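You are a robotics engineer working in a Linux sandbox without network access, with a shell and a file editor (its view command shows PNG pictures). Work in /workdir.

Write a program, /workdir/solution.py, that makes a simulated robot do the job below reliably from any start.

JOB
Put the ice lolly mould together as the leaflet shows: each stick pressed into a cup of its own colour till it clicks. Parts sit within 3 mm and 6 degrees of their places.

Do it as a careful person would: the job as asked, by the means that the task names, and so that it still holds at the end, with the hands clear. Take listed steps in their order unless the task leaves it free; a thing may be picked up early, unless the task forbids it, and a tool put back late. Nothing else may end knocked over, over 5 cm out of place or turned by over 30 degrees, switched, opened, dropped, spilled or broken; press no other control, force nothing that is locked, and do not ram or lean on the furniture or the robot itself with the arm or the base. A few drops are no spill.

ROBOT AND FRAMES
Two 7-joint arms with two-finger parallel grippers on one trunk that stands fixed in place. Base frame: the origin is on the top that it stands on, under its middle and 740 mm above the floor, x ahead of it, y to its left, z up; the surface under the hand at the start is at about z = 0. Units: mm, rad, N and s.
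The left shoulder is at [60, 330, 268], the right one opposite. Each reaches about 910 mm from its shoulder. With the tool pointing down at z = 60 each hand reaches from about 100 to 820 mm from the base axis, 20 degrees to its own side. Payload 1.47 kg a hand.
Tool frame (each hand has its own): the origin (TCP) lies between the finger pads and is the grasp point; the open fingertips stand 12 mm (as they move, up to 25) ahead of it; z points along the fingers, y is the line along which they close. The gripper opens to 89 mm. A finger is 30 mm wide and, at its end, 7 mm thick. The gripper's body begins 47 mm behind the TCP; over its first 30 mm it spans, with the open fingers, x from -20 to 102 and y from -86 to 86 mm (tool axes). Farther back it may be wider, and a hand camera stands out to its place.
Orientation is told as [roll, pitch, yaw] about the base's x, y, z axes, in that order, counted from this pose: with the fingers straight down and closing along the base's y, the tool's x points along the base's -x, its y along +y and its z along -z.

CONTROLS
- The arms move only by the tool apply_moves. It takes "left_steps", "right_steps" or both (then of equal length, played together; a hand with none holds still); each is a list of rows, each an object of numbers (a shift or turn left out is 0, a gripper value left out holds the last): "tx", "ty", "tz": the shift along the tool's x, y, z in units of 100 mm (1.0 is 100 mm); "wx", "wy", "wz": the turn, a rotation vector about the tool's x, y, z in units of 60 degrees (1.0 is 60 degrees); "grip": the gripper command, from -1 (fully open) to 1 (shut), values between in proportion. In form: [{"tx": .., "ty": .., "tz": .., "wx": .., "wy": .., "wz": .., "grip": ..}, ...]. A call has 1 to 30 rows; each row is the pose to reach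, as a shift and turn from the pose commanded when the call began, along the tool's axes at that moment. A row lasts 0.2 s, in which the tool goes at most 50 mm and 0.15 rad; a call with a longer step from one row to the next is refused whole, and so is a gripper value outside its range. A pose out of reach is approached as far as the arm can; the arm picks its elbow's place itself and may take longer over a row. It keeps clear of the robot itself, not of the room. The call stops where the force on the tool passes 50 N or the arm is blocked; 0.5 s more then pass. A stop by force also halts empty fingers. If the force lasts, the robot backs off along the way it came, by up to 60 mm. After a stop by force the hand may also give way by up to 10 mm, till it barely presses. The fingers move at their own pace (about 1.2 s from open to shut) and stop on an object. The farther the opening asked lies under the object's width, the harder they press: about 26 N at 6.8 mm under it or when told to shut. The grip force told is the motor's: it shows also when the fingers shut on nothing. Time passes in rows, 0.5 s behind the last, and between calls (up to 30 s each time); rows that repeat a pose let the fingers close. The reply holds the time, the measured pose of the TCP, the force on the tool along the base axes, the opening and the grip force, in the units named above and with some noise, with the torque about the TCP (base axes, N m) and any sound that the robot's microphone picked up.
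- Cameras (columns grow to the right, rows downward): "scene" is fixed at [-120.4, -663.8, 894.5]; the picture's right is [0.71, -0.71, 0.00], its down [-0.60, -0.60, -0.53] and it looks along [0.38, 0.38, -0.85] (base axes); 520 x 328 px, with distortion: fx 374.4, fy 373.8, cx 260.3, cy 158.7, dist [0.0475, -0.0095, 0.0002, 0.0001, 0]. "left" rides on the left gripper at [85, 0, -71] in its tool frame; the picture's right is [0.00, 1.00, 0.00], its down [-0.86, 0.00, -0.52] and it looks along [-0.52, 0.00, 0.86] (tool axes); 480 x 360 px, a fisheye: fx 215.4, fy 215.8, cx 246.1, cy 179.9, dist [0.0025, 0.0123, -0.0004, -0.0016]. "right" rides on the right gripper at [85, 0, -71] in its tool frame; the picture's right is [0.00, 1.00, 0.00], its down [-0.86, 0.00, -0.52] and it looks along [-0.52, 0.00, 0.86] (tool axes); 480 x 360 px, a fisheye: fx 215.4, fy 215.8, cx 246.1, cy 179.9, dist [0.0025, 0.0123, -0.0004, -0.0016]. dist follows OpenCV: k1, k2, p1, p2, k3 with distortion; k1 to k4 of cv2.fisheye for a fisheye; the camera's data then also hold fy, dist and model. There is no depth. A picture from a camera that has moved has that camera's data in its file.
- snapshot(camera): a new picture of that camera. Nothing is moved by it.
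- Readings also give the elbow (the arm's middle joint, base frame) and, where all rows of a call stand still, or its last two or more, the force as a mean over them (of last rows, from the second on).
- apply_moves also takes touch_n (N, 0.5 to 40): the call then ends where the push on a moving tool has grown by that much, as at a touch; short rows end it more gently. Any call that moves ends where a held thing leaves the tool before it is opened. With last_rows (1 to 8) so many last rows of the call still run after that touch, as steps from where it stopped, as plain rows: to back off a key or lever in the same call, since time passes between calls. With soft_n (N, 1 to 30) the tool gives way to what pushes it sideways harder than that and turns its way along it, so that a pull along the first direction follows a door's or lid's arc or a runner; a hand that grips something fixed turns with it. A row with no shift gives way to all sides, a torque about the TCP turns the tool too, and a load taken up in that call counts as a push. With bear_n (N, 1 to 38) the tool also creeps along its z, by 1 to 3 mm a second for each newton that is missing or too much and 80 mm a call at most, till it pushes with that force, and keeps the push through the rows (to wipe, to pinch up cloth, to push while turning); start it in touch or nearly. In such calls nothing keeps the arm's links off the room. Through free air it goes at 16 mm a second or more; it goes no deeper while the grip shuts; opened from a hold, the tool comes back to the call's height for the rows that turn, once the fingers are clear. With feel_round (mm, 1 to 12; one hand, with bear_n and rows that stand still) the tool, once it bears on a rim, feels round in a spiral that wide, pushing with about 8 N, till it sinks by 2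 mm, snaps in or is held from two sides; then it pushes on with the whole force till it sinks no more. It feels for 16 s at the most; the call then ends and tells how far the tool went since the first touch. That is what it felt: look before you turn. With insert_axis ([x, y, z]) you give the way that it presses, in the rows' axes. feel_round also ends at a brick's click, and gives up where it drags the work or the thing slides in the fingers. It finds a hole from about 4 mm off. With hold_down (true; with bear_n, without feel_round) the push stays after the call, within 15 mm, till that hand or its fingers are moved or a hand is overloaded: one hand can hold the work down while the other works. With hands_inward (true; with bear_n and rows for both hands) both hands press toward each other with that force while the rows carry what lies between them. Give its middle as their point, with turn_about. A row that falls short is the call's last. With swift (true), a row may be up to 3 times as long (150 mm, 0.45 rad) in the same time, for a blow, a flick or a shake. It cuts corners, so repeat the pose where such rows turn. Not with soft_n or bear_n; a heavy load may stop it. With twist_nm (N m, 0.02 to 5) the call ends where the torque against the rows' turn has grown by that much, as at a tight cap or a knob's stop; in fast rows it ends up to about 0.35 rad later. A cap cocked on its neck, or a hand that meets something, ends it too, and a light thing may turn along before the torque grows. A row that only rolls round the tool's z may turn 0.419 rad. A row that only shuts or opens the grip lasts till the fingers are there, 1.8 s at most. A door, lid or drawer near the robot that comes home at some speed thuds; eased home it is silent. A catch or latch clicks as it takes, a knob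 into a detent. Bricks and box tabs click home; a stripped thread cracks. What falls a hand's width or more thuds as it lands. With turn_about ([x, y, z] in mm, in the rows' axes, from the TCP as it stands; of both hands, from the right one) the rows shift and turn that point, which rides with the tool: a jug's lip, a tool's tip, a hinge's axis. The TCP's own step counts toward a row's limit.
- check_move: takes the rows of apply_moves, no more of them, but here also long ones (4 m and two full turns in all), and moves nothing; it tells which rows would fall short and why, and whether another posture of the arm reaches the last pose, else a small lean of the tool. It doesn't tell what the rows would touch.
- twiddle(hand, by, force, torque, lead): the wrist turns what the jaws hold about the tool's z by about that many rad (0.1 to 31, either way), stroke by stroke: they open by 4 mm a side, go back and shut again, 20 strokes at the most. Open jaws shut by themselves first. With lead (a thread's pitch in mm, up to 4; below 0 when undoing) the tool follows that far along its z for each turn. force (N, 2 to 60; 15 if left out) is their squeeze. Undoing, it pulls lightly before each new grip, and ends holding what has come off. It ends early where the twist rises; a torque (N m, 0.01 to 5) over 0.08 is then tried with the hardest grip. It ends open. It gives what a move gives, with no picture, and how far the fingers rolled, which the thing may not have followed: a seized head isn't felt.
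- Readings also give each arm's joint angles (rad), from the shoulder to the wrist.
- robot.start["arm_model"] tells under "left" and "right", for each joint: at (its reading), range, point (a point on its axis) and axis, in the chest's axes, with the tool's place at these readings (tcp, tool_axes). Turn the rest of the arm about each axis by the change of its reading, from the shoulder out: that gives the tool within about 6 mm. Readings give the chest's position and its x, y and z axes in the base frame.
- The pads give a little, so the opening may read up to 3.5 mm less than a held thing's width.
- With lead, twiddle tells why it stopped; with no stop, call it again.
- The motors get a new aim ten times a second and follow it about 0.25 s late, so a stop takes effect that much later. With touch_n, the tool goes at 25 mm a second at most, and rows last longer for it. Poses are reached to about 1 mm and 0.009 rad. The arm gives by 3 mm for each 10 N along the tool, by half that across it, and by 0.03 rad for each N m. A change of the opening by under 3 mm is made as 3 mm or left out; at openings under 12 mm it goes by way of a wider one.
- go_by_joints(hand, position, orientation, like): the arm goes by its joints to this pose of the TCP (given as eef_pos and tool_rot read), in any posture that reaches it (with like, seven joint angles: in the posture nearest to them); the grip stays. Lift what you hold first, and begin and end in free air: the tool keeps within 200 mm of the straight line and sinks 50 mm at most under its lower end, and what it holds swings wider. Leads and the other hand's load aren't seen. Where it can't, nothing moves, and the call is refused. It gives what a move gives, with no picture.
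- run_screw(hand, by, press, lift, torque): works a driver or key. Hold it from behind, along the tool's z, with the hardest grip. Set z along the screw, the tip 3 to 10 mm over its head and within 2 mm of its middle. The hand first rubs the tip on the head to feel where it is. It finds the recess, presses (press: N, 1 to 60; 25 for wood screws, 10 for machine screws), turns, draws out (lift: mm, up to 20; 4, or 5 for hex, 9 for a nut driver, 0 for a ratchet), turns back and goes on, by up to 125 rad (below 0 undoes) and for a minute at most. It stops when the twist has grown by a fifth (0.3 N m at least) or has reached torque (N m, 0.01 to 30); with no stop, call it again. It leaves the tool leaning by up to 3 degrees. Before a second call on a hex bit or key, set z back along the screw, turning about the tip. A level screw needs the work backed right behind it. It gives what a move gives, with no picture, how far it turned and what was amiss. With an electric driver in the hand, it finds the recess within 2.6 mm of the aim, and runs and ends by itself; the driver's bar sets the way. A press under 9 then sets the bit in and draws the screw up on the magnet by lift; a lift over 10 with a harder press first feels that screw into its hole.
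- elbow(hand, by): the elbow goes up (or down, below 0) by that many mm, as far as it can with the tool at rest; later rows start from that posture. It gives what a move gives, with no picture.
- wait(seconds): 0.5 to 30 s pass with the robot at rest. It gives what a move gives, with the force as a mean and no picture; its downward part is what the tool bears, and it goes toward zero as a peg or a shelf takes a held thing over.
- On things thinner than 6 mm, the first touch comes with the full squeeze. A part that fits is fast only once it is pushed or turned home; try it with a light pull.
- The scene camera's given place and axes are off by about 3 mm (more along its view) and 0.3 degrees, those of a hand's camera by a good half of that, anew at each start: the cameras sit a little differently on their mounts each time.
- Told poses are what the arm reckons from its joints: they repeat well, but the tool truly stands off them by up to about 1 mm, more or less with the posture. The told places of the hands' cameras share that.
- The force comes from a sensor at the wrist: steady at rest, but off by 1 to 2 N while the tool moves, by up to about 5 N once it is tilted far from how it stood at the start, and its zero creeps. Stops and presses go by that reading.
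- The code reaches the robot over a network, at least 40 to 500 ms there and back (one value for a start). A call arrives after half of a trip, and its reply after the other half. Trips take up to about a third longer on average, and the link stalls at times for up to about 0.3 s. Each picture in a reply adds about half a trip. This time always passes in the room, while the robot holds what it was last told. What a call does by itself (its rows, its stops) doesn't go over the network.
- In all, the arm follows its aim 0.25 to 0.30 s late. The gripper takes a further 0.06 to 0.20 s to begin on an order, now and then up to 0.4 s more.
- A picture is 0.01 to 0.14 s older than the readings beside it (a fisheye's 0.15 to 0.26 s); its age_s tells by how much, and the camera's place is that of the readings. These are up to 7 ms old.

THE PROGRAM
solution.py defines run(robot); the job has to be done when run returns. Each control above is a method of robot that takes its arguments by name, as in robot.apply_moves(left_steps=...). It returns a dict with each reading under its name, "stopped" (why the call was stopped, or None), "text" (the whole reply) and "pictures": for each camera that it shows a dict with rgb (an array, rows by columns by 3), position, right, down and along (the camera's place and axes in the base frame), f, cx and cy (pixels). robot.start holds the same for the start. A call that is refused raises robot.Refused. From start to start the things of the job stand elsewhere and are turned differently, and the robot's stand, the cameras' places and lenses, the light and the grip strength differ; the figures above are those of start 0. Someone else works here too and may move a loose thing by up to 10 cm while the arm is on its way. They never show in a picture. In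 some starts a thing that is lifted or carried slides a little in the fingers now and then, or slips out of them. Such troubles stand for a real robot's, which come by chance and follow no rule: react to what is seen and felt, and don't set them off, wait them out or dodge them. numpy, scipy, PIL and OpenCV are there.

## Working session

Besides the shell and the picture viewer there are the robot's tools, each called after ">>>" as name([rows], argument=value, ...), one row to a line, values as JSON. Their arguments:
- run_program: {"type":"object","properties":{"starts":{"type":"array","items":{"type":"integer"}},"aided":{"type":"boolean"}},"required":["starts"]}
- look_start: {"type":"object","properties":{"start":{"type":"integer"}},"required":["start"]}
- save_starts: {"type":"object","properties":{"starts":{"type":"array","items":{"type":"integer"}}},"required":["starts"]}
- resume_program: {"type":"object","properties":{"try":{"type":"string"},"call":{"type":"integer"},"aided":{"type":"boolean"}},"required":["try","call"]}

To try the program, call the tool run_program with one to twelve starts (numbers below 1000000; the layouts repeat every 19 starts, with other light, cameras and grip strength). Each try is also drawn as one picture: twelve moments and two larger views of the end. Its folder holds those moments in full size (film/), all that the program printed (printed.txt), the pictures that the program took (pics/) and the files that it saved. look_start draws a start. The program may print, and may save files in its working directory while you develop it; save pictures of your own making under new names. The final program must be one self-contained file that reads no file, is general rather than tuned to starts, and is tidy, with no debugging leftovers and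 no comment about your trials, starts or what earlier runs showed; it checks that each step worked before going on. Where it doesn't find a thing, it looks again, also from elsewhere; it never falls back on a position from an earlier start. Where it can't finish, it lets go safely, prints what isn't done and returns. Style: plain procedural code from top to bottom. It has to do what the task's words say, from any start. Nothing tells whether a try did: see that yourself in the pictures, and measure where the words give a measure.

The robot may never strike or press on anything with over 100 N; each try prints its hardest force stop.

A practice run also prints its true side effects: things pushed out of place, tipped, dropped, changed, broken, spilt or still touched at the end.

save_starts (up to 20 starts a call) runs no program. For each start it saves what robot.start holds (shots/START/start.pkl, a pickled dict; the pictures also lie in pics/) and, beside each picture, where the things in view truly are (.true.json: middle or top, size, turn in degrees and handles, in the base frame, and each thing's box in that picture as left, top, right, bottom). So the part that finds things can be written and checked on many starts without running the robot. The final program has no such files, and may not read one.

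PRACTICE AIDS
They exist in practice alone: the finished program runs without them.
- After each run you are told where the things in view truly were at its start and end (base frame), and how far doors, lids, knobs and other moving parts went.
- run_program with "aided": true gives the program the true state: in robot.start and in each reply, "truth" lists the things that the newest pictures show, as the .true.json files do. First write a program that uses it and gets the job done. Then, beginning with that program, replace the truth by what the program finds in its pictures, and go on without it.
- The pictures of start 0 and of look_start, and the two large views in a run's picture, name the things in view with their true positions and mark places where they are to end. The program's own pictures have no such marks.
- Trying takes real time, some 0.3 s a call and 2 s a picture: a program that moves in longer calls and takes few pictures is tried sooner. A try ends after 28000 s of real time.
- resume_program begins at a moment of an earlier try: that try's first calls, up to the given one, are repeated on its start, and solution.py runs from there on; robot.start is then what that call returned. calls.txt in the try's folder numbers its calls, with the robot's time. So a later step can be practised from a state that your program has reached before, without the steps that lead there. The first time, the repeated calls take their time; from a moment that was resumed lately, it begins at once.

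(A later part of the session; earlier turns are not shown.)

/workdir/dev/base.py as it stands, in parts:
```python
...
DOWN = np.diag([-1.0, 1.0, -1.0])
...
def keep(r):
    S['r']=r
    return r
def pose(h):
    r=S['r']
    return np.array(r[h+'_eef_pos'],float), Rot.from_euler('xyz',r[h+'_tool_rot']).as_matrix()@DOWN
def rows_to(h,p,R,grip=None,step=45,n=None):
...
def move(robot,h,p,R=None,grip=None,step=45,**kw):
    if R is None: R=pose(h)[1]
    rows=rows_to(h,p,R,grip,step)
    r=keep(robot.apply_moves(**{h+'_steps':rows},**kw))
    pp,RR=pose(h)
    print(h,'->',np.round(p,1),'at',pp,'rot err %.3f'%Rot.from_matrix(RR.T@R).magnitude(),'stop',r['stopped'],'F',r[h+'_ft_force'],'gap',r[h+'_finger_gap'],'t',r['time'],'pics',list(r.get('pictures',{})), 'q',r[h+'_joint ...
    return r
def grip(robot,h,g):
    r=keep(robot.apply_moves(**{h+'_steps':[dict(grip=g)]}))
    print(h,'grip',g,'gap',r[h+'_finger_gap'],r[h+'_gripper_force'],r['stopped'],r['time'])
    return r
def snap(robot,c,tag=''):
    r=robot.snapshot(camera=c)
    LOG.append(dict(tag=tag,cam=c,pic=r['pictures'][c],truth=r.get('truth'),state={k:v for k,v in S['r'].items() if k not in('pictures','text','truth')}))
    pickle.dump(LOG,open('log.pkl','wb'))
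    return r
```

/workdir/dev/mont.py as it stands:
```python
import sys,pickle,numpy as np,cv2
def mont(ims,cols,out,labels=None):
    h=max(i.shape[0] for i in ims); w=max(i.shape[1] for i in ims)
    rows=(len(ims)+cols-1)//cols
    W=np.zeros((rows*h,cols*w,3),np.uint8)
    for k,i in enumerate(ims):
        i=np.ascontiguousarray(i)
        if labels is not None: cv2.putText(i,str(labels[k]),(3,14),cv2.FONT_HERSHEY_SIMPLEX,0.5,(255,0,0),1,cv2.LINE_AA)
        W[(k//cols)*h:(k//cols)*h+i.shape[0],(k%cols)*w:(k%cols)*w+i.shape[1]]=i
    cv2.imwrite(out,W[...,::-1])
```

View /workdir/v/m.png

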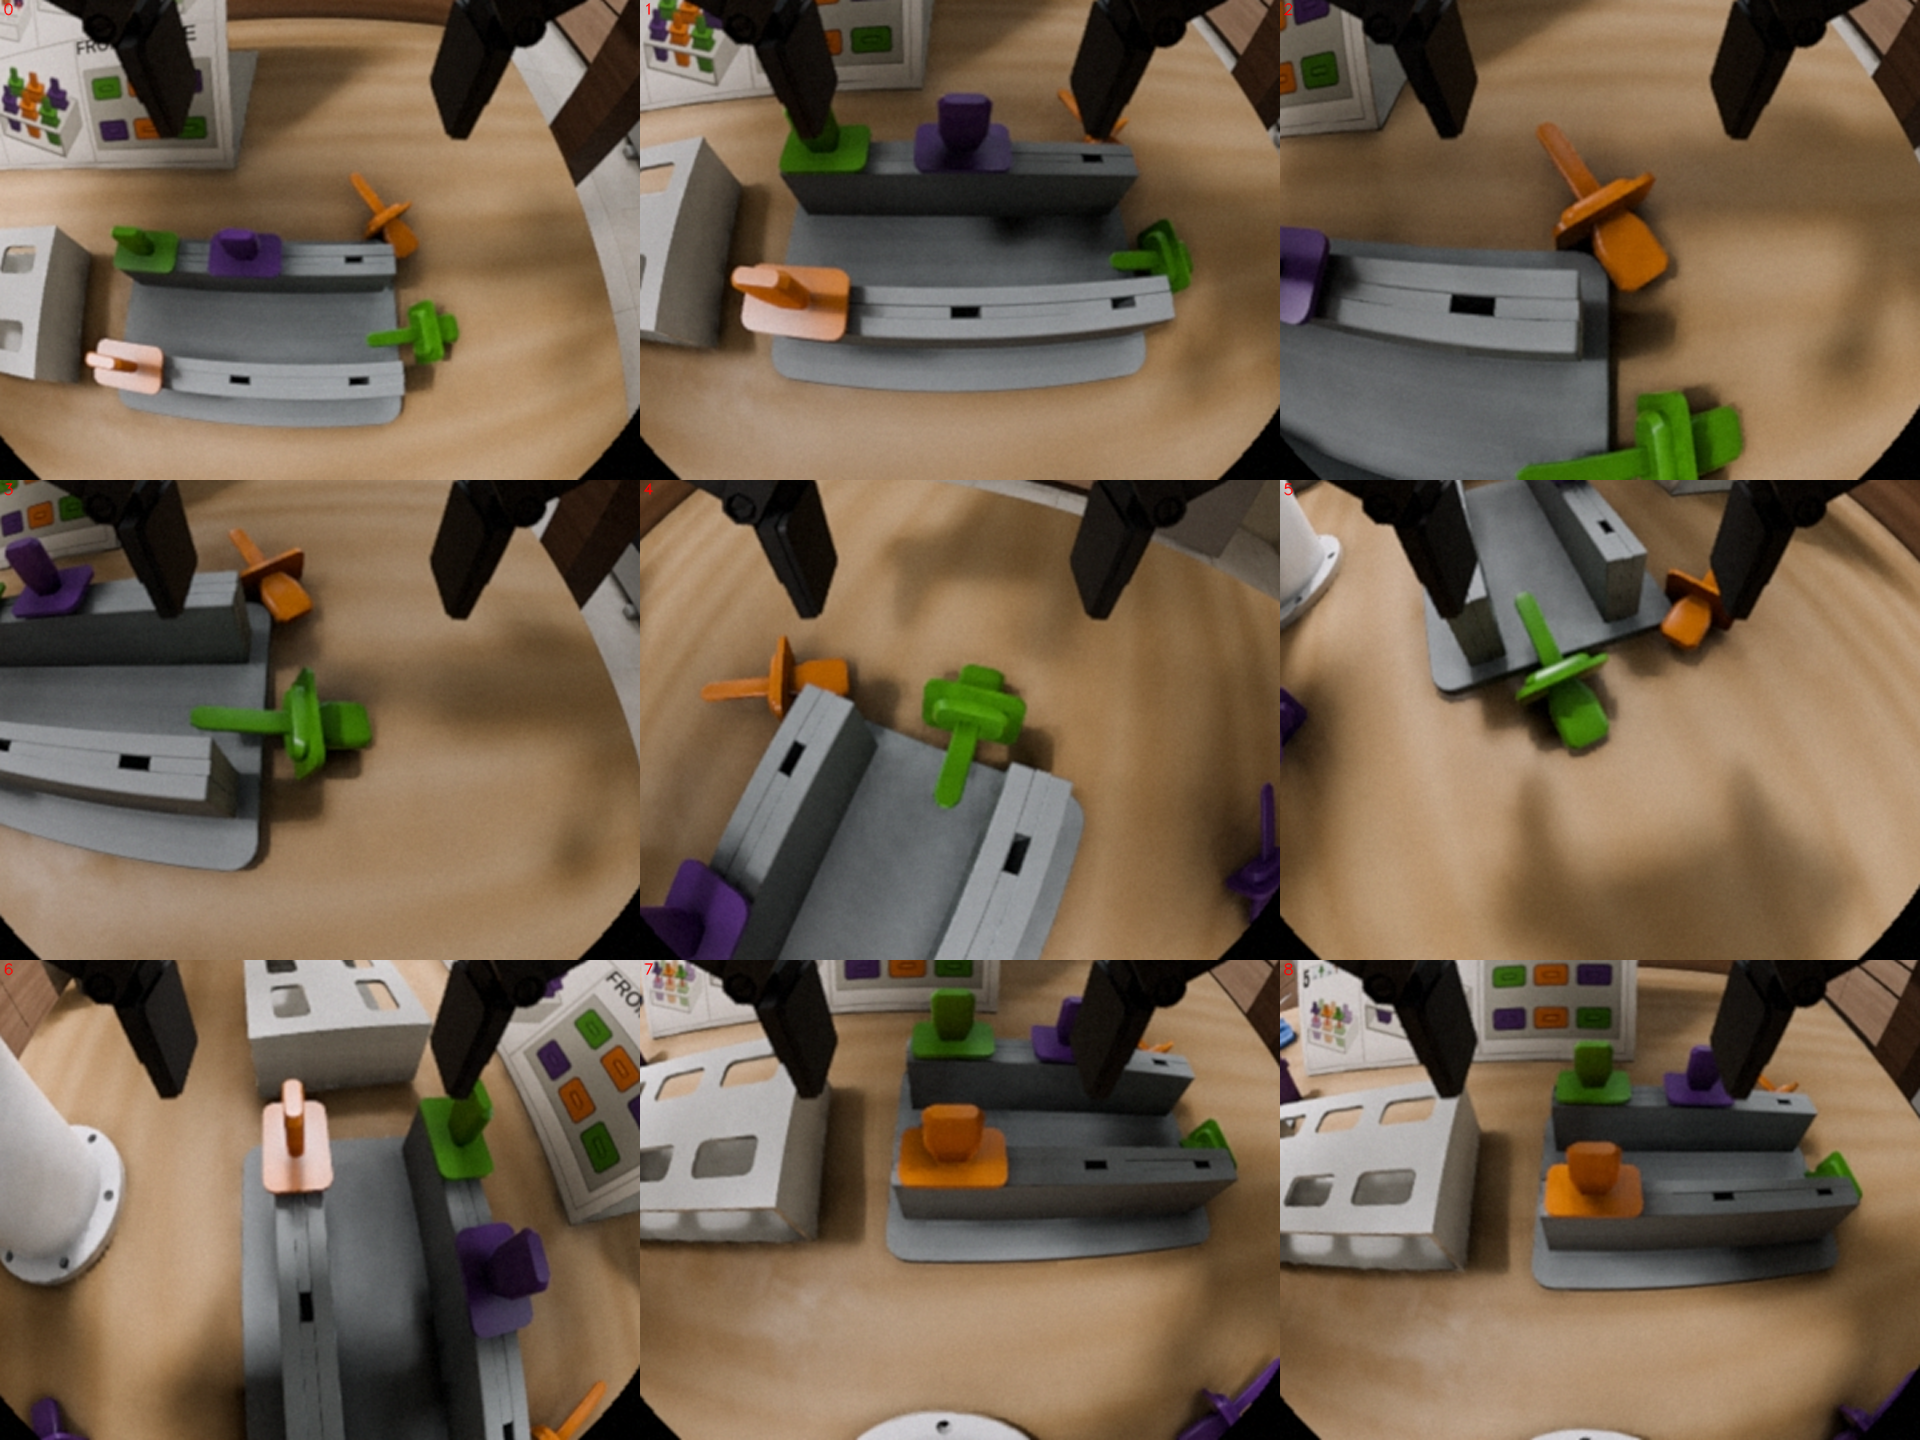

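View /workdir/v/m2.png

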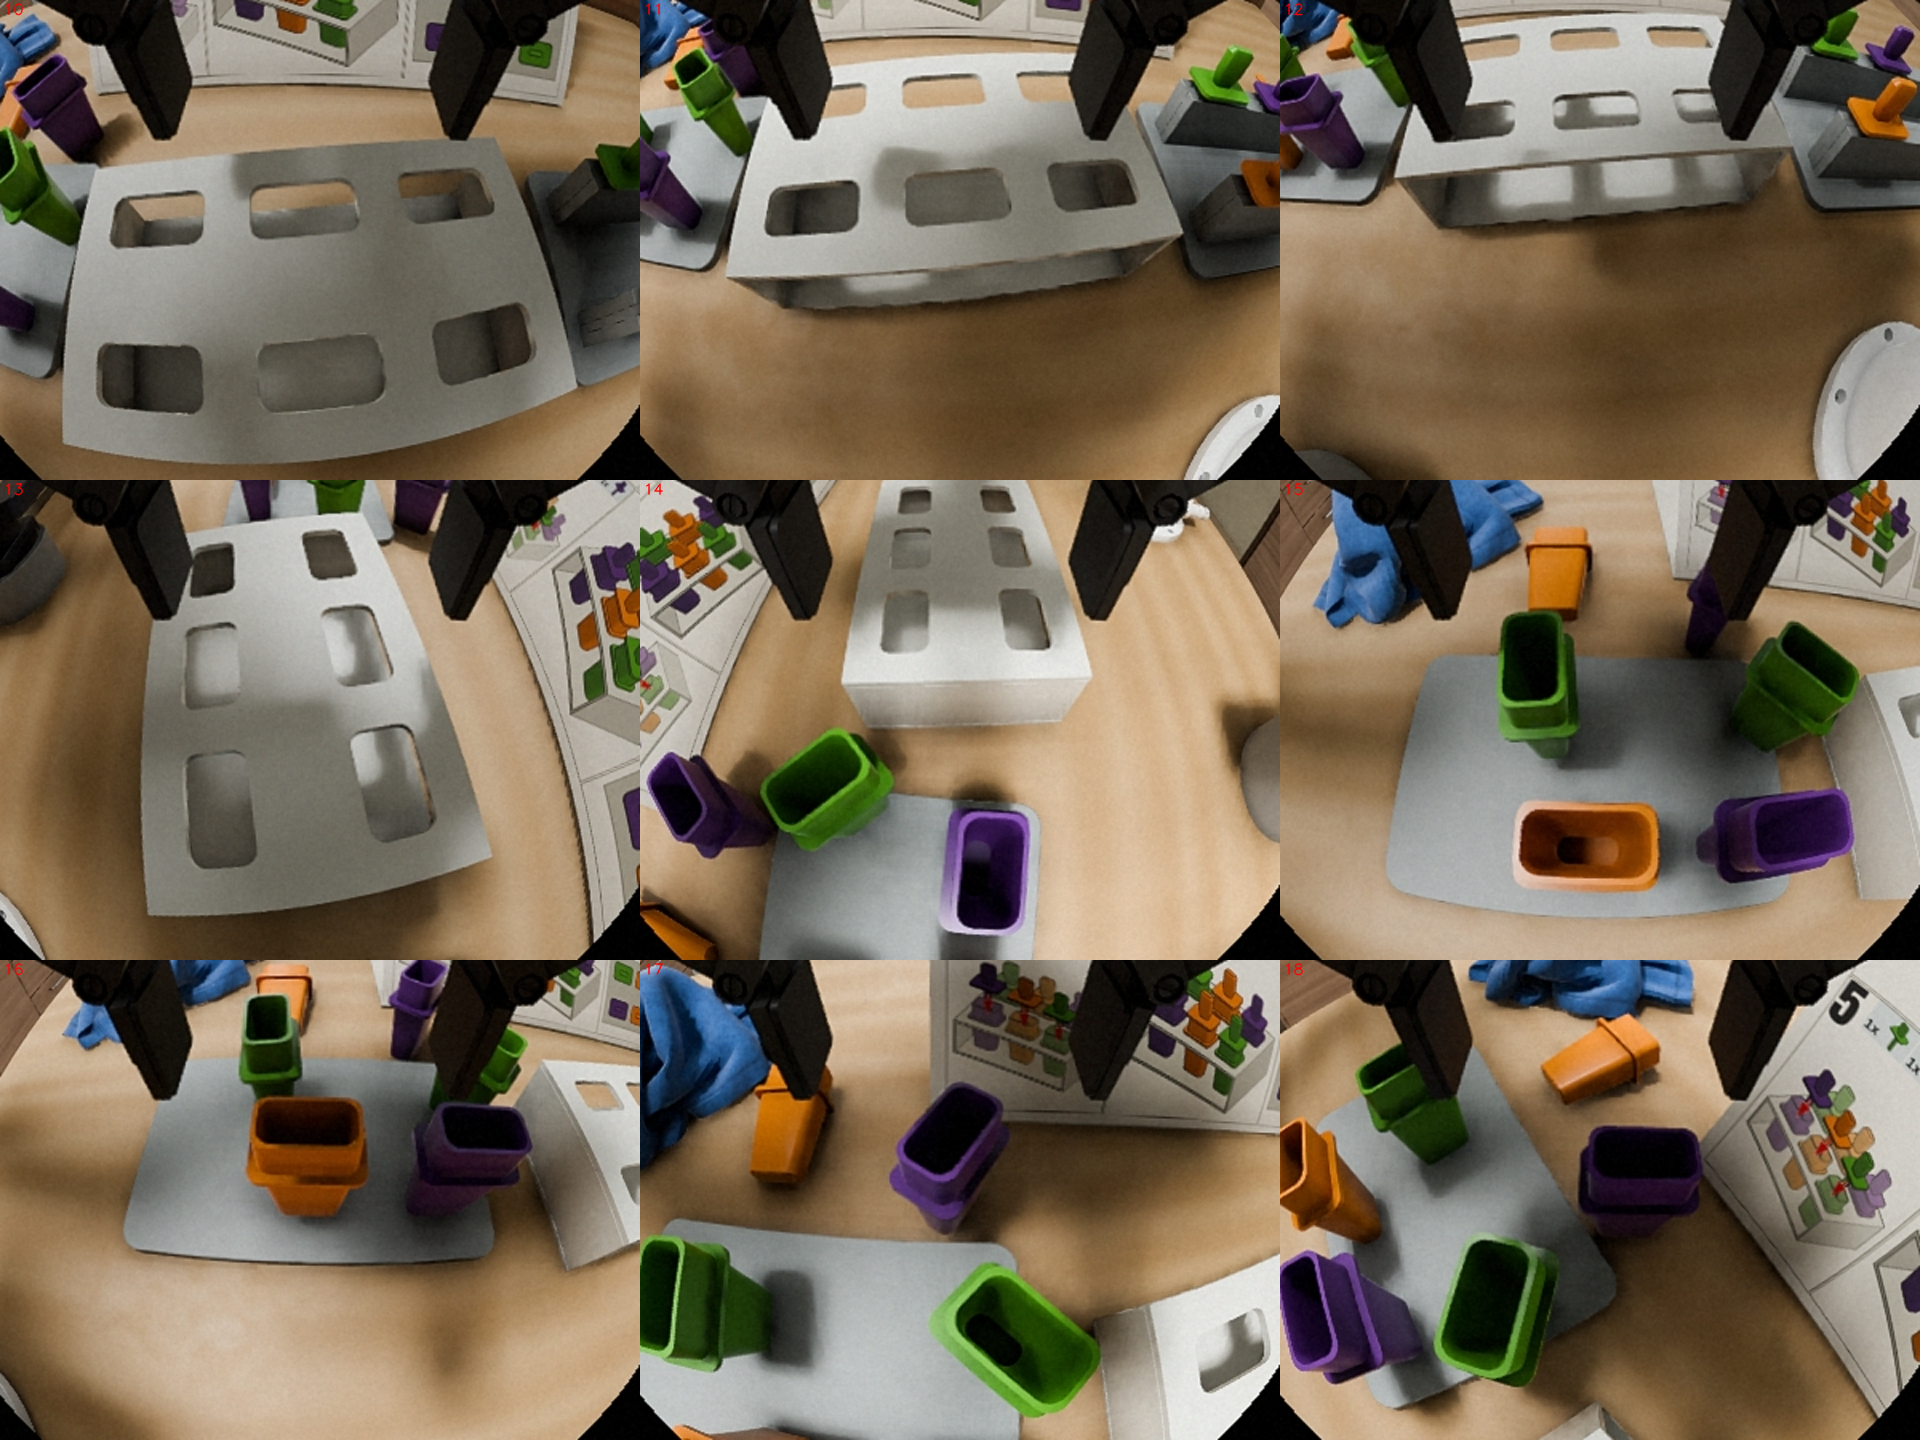

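```bash
cd /workdir; cat > dev/cam.py <<'E'
import numpy as np, cv2, pickle, glob
from scipy.spatial.transform import Rotation as Rot
def rz(a): return Rot.from_rotvec([0,0,a]).as_matrix()
def ry(a): return Rot.from_rotvec([0,a,0]).as_matrix()
def rx(a): return Rot.from_rotvec([a,0,0]).as_matrix()
def project(pic,P):
    P=np.asarray(P,float)
    Rm=np.array([pic['right'],pic['down'],pic['along']])
    c=(P-pic['position'])@Rm.T
    x,y,z=c[...,0],c[...,1],c[...,2]
    k=pic['dist']
    if pic['model']=='fisheye':
        r=np.hypot(x,y)+1e-9; t=np.arctan2(r,z); t2=t*t
        s=t*(1+t2*(k[0]+t2*(k[1]+t2*(k[2]+t2*k[3]))))/r
        u,v=x*s,y*s
    else:
        a,b=x/z,y/z; r2=a*a+b*b; g=1+r2*(k[0]+r2*(k[1]+r2*k[4]))
        u=a*g+2*k[2]*a*b+k[3]*(r2+2*a*a); v=b*g+k[2]*(r2+2*b*b)+2*k[3]*a*b
    return np.stack([u*pic['f']+pic['cx'],v*pic['fy']+pic['cy']],-1)
def rect(pic,o,ex,ey,w,h,s=4,grid=10):
    xs=(np.arange(int(w*s))+.5)/s-w/2; ys=h/2-(np.arange(int(h*s))+.5)/s
    X,Y=np.meshgrid(xs,ys)
    P=np.array(o,float)+X[...,None]*np.array(ex)+Y[...,None]*np.array(ey)
    uv=project(pic,P).astype(np.float32)
    im=cv2.remap(pic['rgb'],uv[...,0],uv[...,1],cv2.INTER_CUBIC)
    if grid:
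        ov=im.copy()
        for g in np.arange(-300,301,grid):
            c=(255,0,0) if g==0 else (0,255,255)
            cv2.line(ov,(int((g+w/2)*s),0),(int((g+w/2)*s),im.shape[0]),c,1)
            cv2.line(ov,(0,int((h/2-g)*s)),(im.shape[1],int((h/2-g)*s)),c,1)
        im=cv2.addWeighted(im,.7,ov,.3,0)
    return im
def load(run): return pickle.load(open(glob.glob(f'/workdir/runs/{run}*/log.pkl')[0],'rb'))
E
python3 - <<'E'
import sys; sys.path.insert(0,'dev')
from mont import *; from cam import *
L=load('004')
R=rz(np.radians(-84))
ims=[rect(L[i]['pic'],[268,-145,60],R[:,0],R[:,1],220,140,4) for i in (9,10,13,14)]
mont(ims,2,'v/m.png')
E
```

```text
(no output)
```

View /workdir/v/m.png

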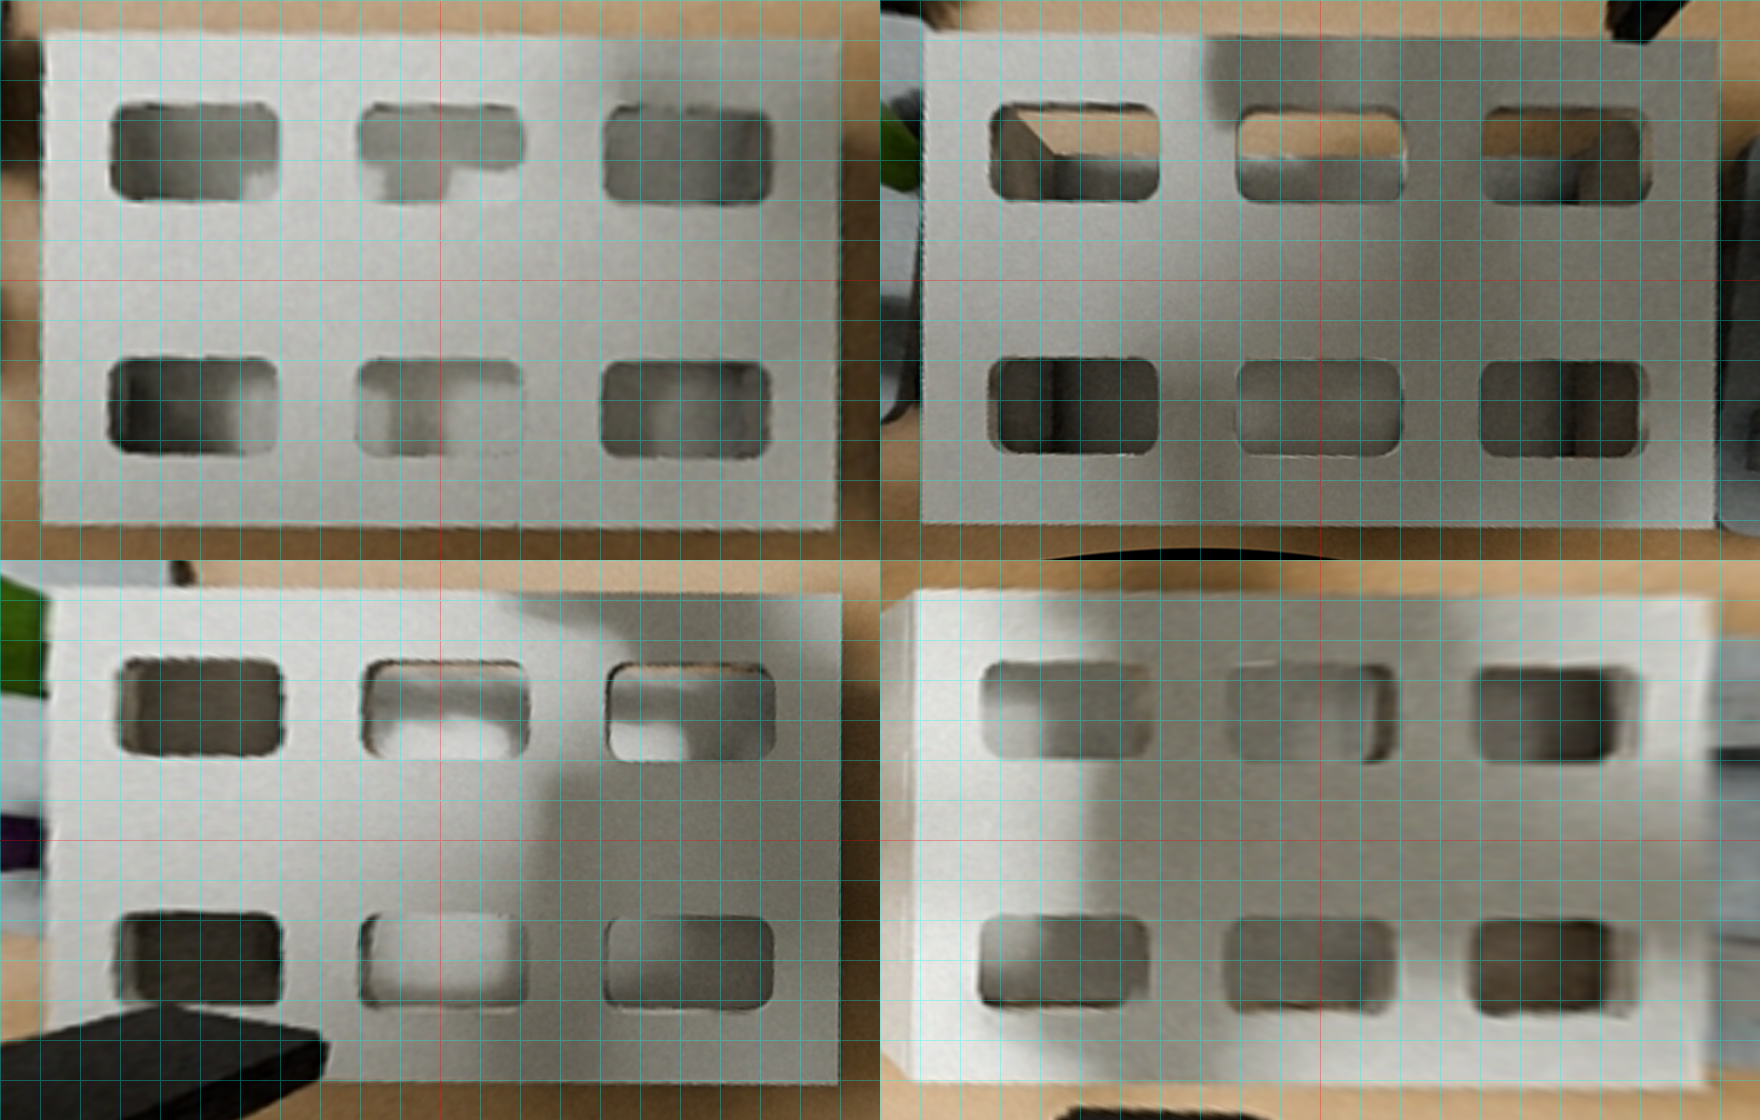

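```bash
cd /workdir; python3 - <<'E'
import sys; sys.path.insert(0,'dev')
from mont import *; from cam import *
L=load('004')
ims=[]
R=rz(np.radians(-91))
ims.append(rect(L[15]['pic'],[250,111,83],R[:,0],R[:,1],70,100,6,5))
ims.append(rect(L[16]['pic'],[250,111,83],R[:,0],R[:,1],70,100,6,5))
# lying cup
a=rz(np.radians(88)); ex=a[:,0]; ax=-a[:,1]*np.sin(np.radians(82))+np.array([0,0,np.cos(np.radians(82))])
ims.append(rect(L[18]['pic'],[435,134,14],ex,ax,70,100,6,5))
ims.append(rect(L[15]['pic'],[435,134,14],ex,ax,70,100,6,5))
a=rz(np.radians(6)); ex=a[:,0]; ax=-a[:,1]*np.sin(np.radians(111))+np.array([0,0,np.cos(np.radians(111))])
for i in (3,5): ims.append(rect(L[i]['pic'],[274,-526,18],ex,ax,70,100,6,5))
R=rz(np.radians(-90))
ims.append(rect(L[6]['pic'],[242,-333,69],R[:,0],R[:,1],70,100,6,5))
ims.append(rect(L[7]['pic'],[242,-333,55],R[:,0],[0,0,1],70,100,6,5))
mont(ims,4,'v/m.png')
E
```

```text
(no output)
```

View /workdir/v/m.png

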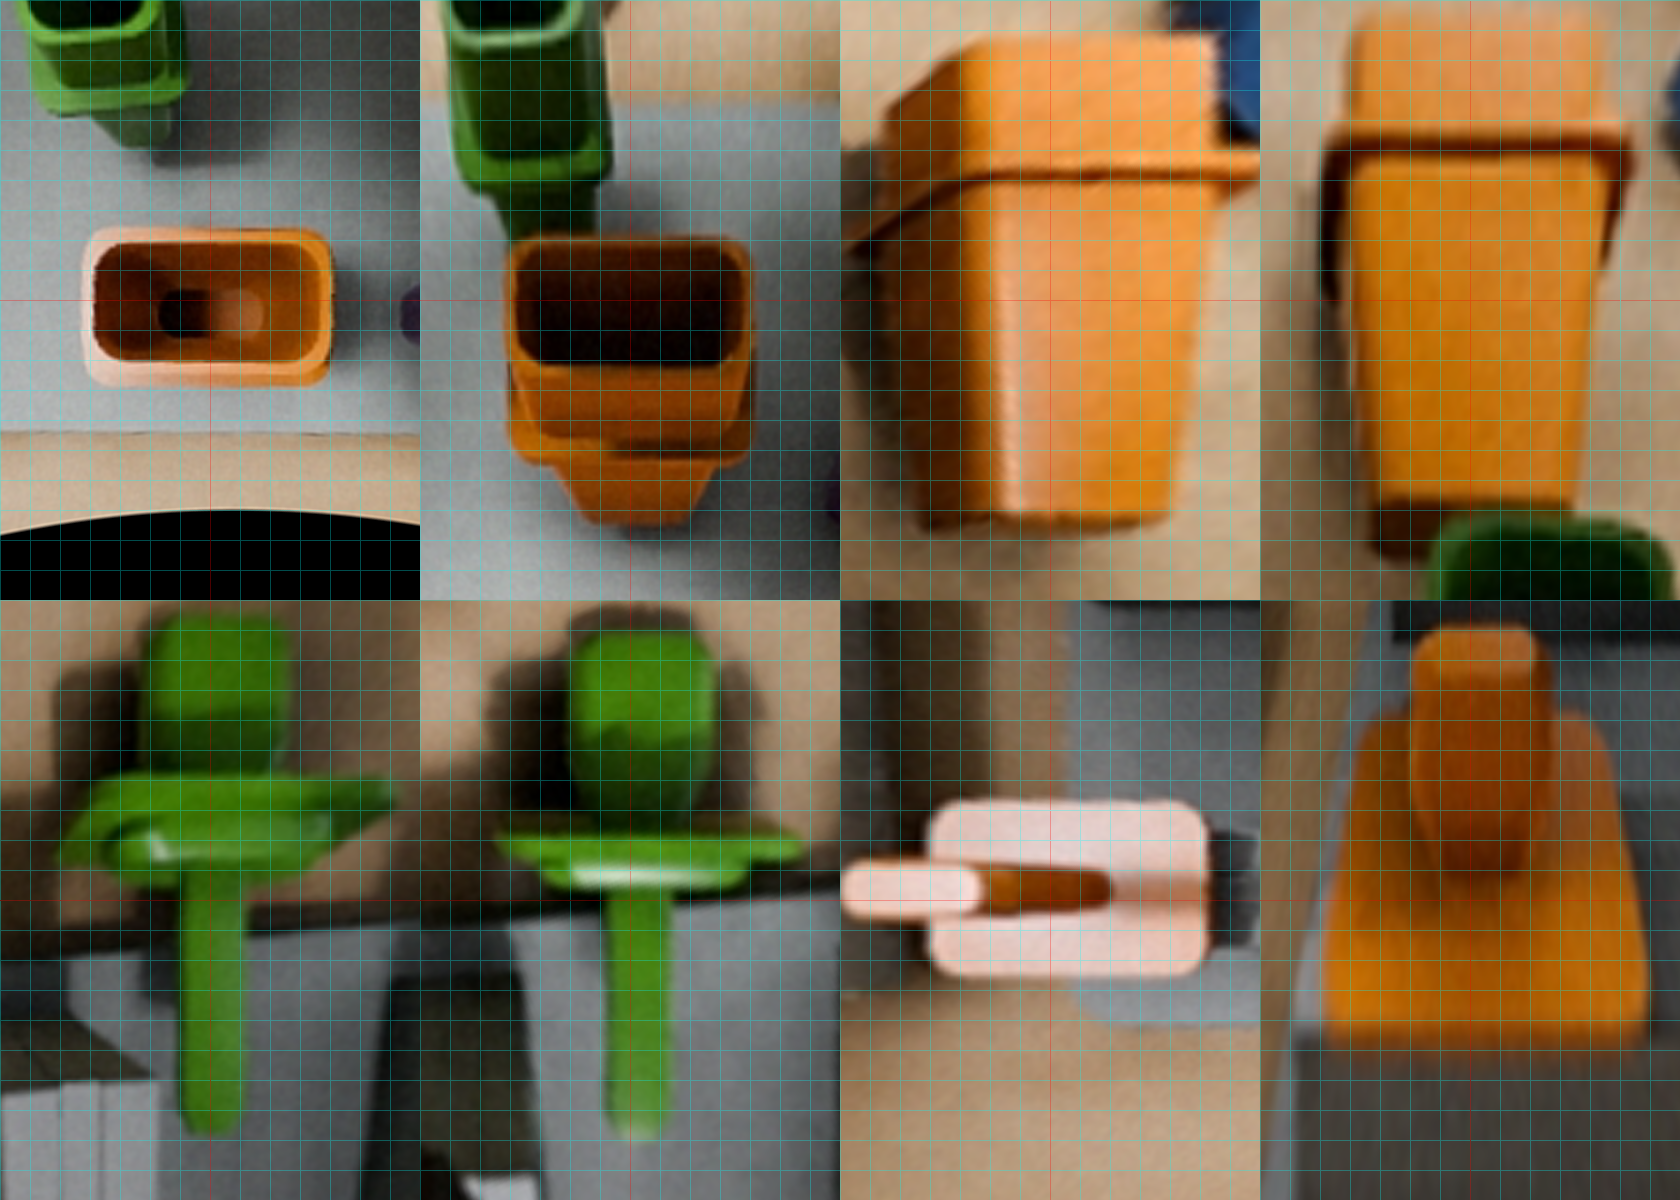

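```bash
cd /workdir; cat > dev/e2.py <<'E'
def big(robot,h,p,R):
    rows=rows_to(h,p,R)
    if len(rows)>30:
        p0,R0=pose(h); w=Rot.from_matrix(R0.T@R).as_rotvec()
        move(robot,h,(p0+np.array(p))/2,R0@Rot.from_rotvec(w/2).as_matrix())
    return move(robot,h,p,R)
def g(gap): return 1-2*gap/88.9
def run(robot):
    keep(robot.start)
    # cup
    Rc=rz(np.radians(89))@DOWN
    move(robot,'left',[250,111,160],Rc,grip=g(50))
    move(robot,'left',[250,111,93],Rc); move(robot,'left',[250,111,93],Rc)
    snap(robot,'left','cup before')
    grip(robot,'left',1)
    snap(robot,'left','cup held')
    move(robot,'left',[250,111,220],Rc)
    snap(robot,'left','cup held up')
    H=rx(-np.pi/2)@rz(np.pi/2)@DOWN
    print(H)
    move(robot,'right',[360,-400,280],DOWN)
    H=rx(-np.pi/2)@rz(np.pi/2)@DOWN
    move(robot,'left',[300,0,200],rx(-np.pi/2)@Rc)
    move(robot,'right',[370,-60,270],DOWN)
    snap(robot,'right','cup narrow')
    move(robot,'right',[370,-60,330],DOWN)
    move(robot,'left',[300,0,200],ry(np.pi/2)@rx(-np.pi/2)@Rc)
    snap(robot,'right','cup wide')
    move(robot,'right',[370,-60,270],DOWN)
    snap(robot,'right','cup wide')
    move(robot,'right',[330,-450,280],DOWN)
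    move(robot,'left',[300,0,200],rx(-np.pi/2)@Rc)
    move(robot,'left',[300,-50,200],Rc)
    K=rz(np.radians(-84.4)); hole=np.array([268,-145,60])+K@[0,32,0]
    Rh=rz(np.radians(95.6))@DOWN
    move(robot,'left',hole+[0,0,100],Rh); move(robot,'left',hole+[0,0,100],Rh)
    snap(robot,'left','over hole')
    move(robot,'left',hole+[0,0,50],Rh,step=10)
    r=move(robot,'left',hole+[0,0,20],Rh,step=3,touch_n=4); print(r['text'])
    snap(robot,'left','in hole')
    grip(robot,'left',g(50))
    move(robot,'left',hole+[0,0,100],Rh)
    r=snap(robot,'left','released'); print([t for t in r['truth'] if 'orange lolly cup' in t['name']])
    move(robot,'left',[300,100,280],DOWN,grip=-1)
    # stick
    Rs=rz(np.radians(90))@DOWN
    move(robot,'right',[242,-333,160],Rs,grip=g(40))
    move(robot,'right',[242,-333,97],Rs); move(robot,'right',[242,-333,97],Rs)
    snap(robot,'right','stick before')
    grip(robot,'right',1)
    snap(robot,'right','stick held')
    move(robot,'right',[242,-333,220],Rs)
    snap(robot,'right','stick up')
    move(robot,'right',[300,-200,200],rx(np.pi/2)@Rs)
    move(robot,'left',[370,-145,270],DOWN)
    snap(robot,'left','stick narrow')
    move(robot,'left',[370,-145,330],DOWN)
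    move(robot,'right',[300,-200,200],ry(-np.pi/2)@rx(np.pi/2)@Rs)
    move(robot,'left',[370,-145,270],DOWN)
    snap(robot,'left','stick wide')
    move(robot,'left',[300,100,280],DOWN)
    move(robot,'right',[300,-200,200],rx(np.pi/2)@Rs)
    move(robot,'right',hole+[0,0,120],Rh); move(robot,'right',hole+[0,0,120],Rh)
    snap(robot,'right','over cup')
    move(robot,'right',hole+[0,0,70],Rh,step=10)
    r=move(robot,'right',hole+[0,0,35],Rh,step=3,touch_n=3); print(r['text'])
    snap(robot,'right','touch')
    for i in range(14):
        r=keep(robot.apply_moves(right_steps=[dict(tz=0.01)]*3))
        print(r['right_eef_pos'],r['right_ft_force'],r['stopped'],[l for l in r['text'].split('\n') if 'sound' in l or 'click' in l], [k for k in r if k not in robot.start])
        if abs(r['right_ft_force'][2])>32: break
    snap(robot,'right','pressed')
    grip(robot,'right',g(40))
    move(robot,'right',hole+[0,0,120],Rh)
    r=snap(robot,'right','done'); print([t for t in r['truth'] if 'orange' in t['name']])
E
cat dev/base.py dev/e2.py > solution.py
```

```text
(no output)
```

>>> run_program(starts=[0], aided=true)

```text
start 0: the program ran to its end; ended at 115 s after 71 calls; force stops 0; side effects: none; picture: runs/005_start0/film.png
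truly, at the start (base frame, mm): lolly rack middle [268.0, -145.0, 30.0], turned -84.0 degrees; purple lolly cup middle [248.0, 39.0, 46.0], turned -91.0 degrees; orange lolly cup middle [435.0, 134.0, 14.0], turned 88.0 degrees; green lolly cup middle [316.0, 132.0, 46.0], turned -175.0 degrees; green lolly cup middle [314.0, 13.0, 46.0], turned 46.0 degrees; orange lolly cup middle [250.0, 111.0, 46.0], turned -91.0 degrees; purple lolly cup middle [386.0, 32.0, 38.0], turned 146.0 degrees; purple lolly stick middle [322.0, -405.0, 55.0], turned -90.0 degrees; orange lolly stick middle [242.0, -333.0, 55.0], turned -90.0 degrees; green lolly stick middle [274.0, -526.0, 18.0], turned 6.0 degrees; green lolly stick middle [322.0, -333.0, 55.0], turned -90.0 degrees; orange lolly stick middle [378.0, -508.0, 16.0], turned -56.0 degrees; purple lolly stick middle [93.0, -506.0, 18.0], turned 33.0 degrees; lolly mould leaflet middle [533.0, -168.0, 133.0], turned -91.0 degrees; lolly stick board middle [282.0, -405.0, 28.0], turned -90.0 degrees; lolly cup board middle [290.0, 110.0, 4.0], turned -91.0 degrees
truly, at the end (base frame, mm): lolly rack middle [268.0, -145.0, 30.0], turned -84.0 degrees; purple lolly cup middle [248.0, 39.0, 46.0], turned -91.0 degrees; orange lolly cup middle [435.0, 134.0, 14.0], turned 88.0 degrees; green lolly cup middle [316.0, 132.0, 46.0], turned -175.0 degrees; green lolly cup middle [314.0, 13.0, 46.0], turned 46.0 degrees; orange lolly cup middle [301.0, -142.0, 46.0], turned -84.0 degrees; purple lolly cup middle [386.0, 32.0, 38.0], turned 146.0 degrees; purple lolly stick middle [322.0, -405.0, 55.0], turned -90.0 degrees; orange lolly stick middle [301.0, -142.0, 76.0], turned -84.0 degrees; green lolly stick middle [274.0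, -526.0, 18.0], turned 6.0 degrees; green lolly stick middle [322.0, -333.0, 55.0], turned -90.0 degrees; orange lolly stick middle [378.0, -508.0, 16.0], turned -56.0 degrees; purple lolly stick middle [93.0, -506.0, 18.0], turned 33.0 degrees; lolly mould leaflet middle [533.0, -168.0, 133.0], turned -91.0 degrees; lolly cup board middle [290.0, 110.0, 4.0], turned -91.0 degrees; lolly stick board middle [282.0, -405.0, 28.0], turned -90.0 degrees
.0, -141.7, 120.5] [-0.9, -0.7, 5.2] None [] ['left_mean force', 'right_mean force', "right joints allow a turn about the tool's z of"]
[300.2, -141.7, 119.4] [-0.2, 0.5, 4.9] None [] ['left_mean force', 'right_mean force', "right joints allow a turn about the tool's z of"]
[300.4, -141.6, 118.2] [-0.8, -0.2, 5.0] None [] ['left_mean force', 'right_mean force', "right joints allow a turn about the tool's z of", 'heard']
[300.4, -141.7, 118.0] [-1.0, 0.1, 7.1] None [] ['left_mean force', 'right_mean force', "right joints allow a turn about the tool's z of"]
[300.4, -141.7, 118.0] [-0.9, -0.1, 7.0] None [] ['left_mean force', 'right_mean force', "right joints allow a turn about the tool's z of"]
[300.6, -141.6, 118.0] [-2.0, -0.5, 9.9] None [] ['left_mean force', 'right_mean force', "right joints allow a turn about the tool's z of"]
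[300.8, -141.5, 117.9] [-2.6, -1.1, 12.6] None [] ['left_mean force', 'right_mean force', "right joints allow a turn about the tool's z of"]
[300.8, -141.6, 118.0] [-3.8, -1.7, 15.0] None [] ['left_mean force', 'right_mean force', "right joints allow a turn about the tool's z of"]
[301.2, -141.4, 117.9] [-4.8, -2.2, 17.6] None [] ['left_mean force', 'right_mean force', "right joints allow a turn about the tool's z of"]
[301.2, -141.4, 117.9] [-4.8, -1.5, 19.6] None [] ['left_mean force', 'right_mean force', "right joints allow a turn about the tool's z of"]
[301.3, -141.1, 117.9] [-5.5, -2.1, 21.8] None [] ['left_mean force', 'right_mean force', "right joints allow a turn about the tool's z of"]
[301.5, -141.0, 117.8] [-6.5, -2.7, 24.8] None [] ['left_mean force', 'right_mean force', "right joints allow a turn about the tool's z of"]
right grip 0.1001124859392577 gap 40.0 0.1 None 113.2
right -> [ 299.8 -141.9  180. ] at [ 297.7 -143.5  169.6] rot err 0.004 stop None F [0.5, 0.3, 0.2] gap 40.0 t 114.5 pics [] q [-0.12, -0.691, 0.742, 2.669, 0.51, 1.08, 1.714]
[{'name': 'orange lolly cup', 'centre': [435.0, 134.0, 14.0], 'size': [50.0, 32.0, 75.0], 'yaw': 88.0, 'tilt': 82, 'foot_top_z': [-7.0, 35.0]}, {'name': 'orange lolly cup', 'centre': [301.0, -142.0, 46.0], 'size': [50.0, 32.0, 75.0], 'yaw': -84.0, 'tilt': 0, 'foot_top_z': [8.0, 83.0]}, {'name': 'orange lolly stick', 'centre': [301.0, -142.0, 76.0], 'size': [48.0, 30.0, 85.0], 'yaw': -84.0, 'tilt': 0, 'foot_top_z': [33.0, 118.0]}, {'name': 'orange lolly stick', 'centre': [378.0, -508.0, 16.0], 'size': [48.0, 30.0, 85.0], 'yaw': -56.0, 'tilt': 98, 'foot_top_z': [-5.0, 37.0]}]
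```

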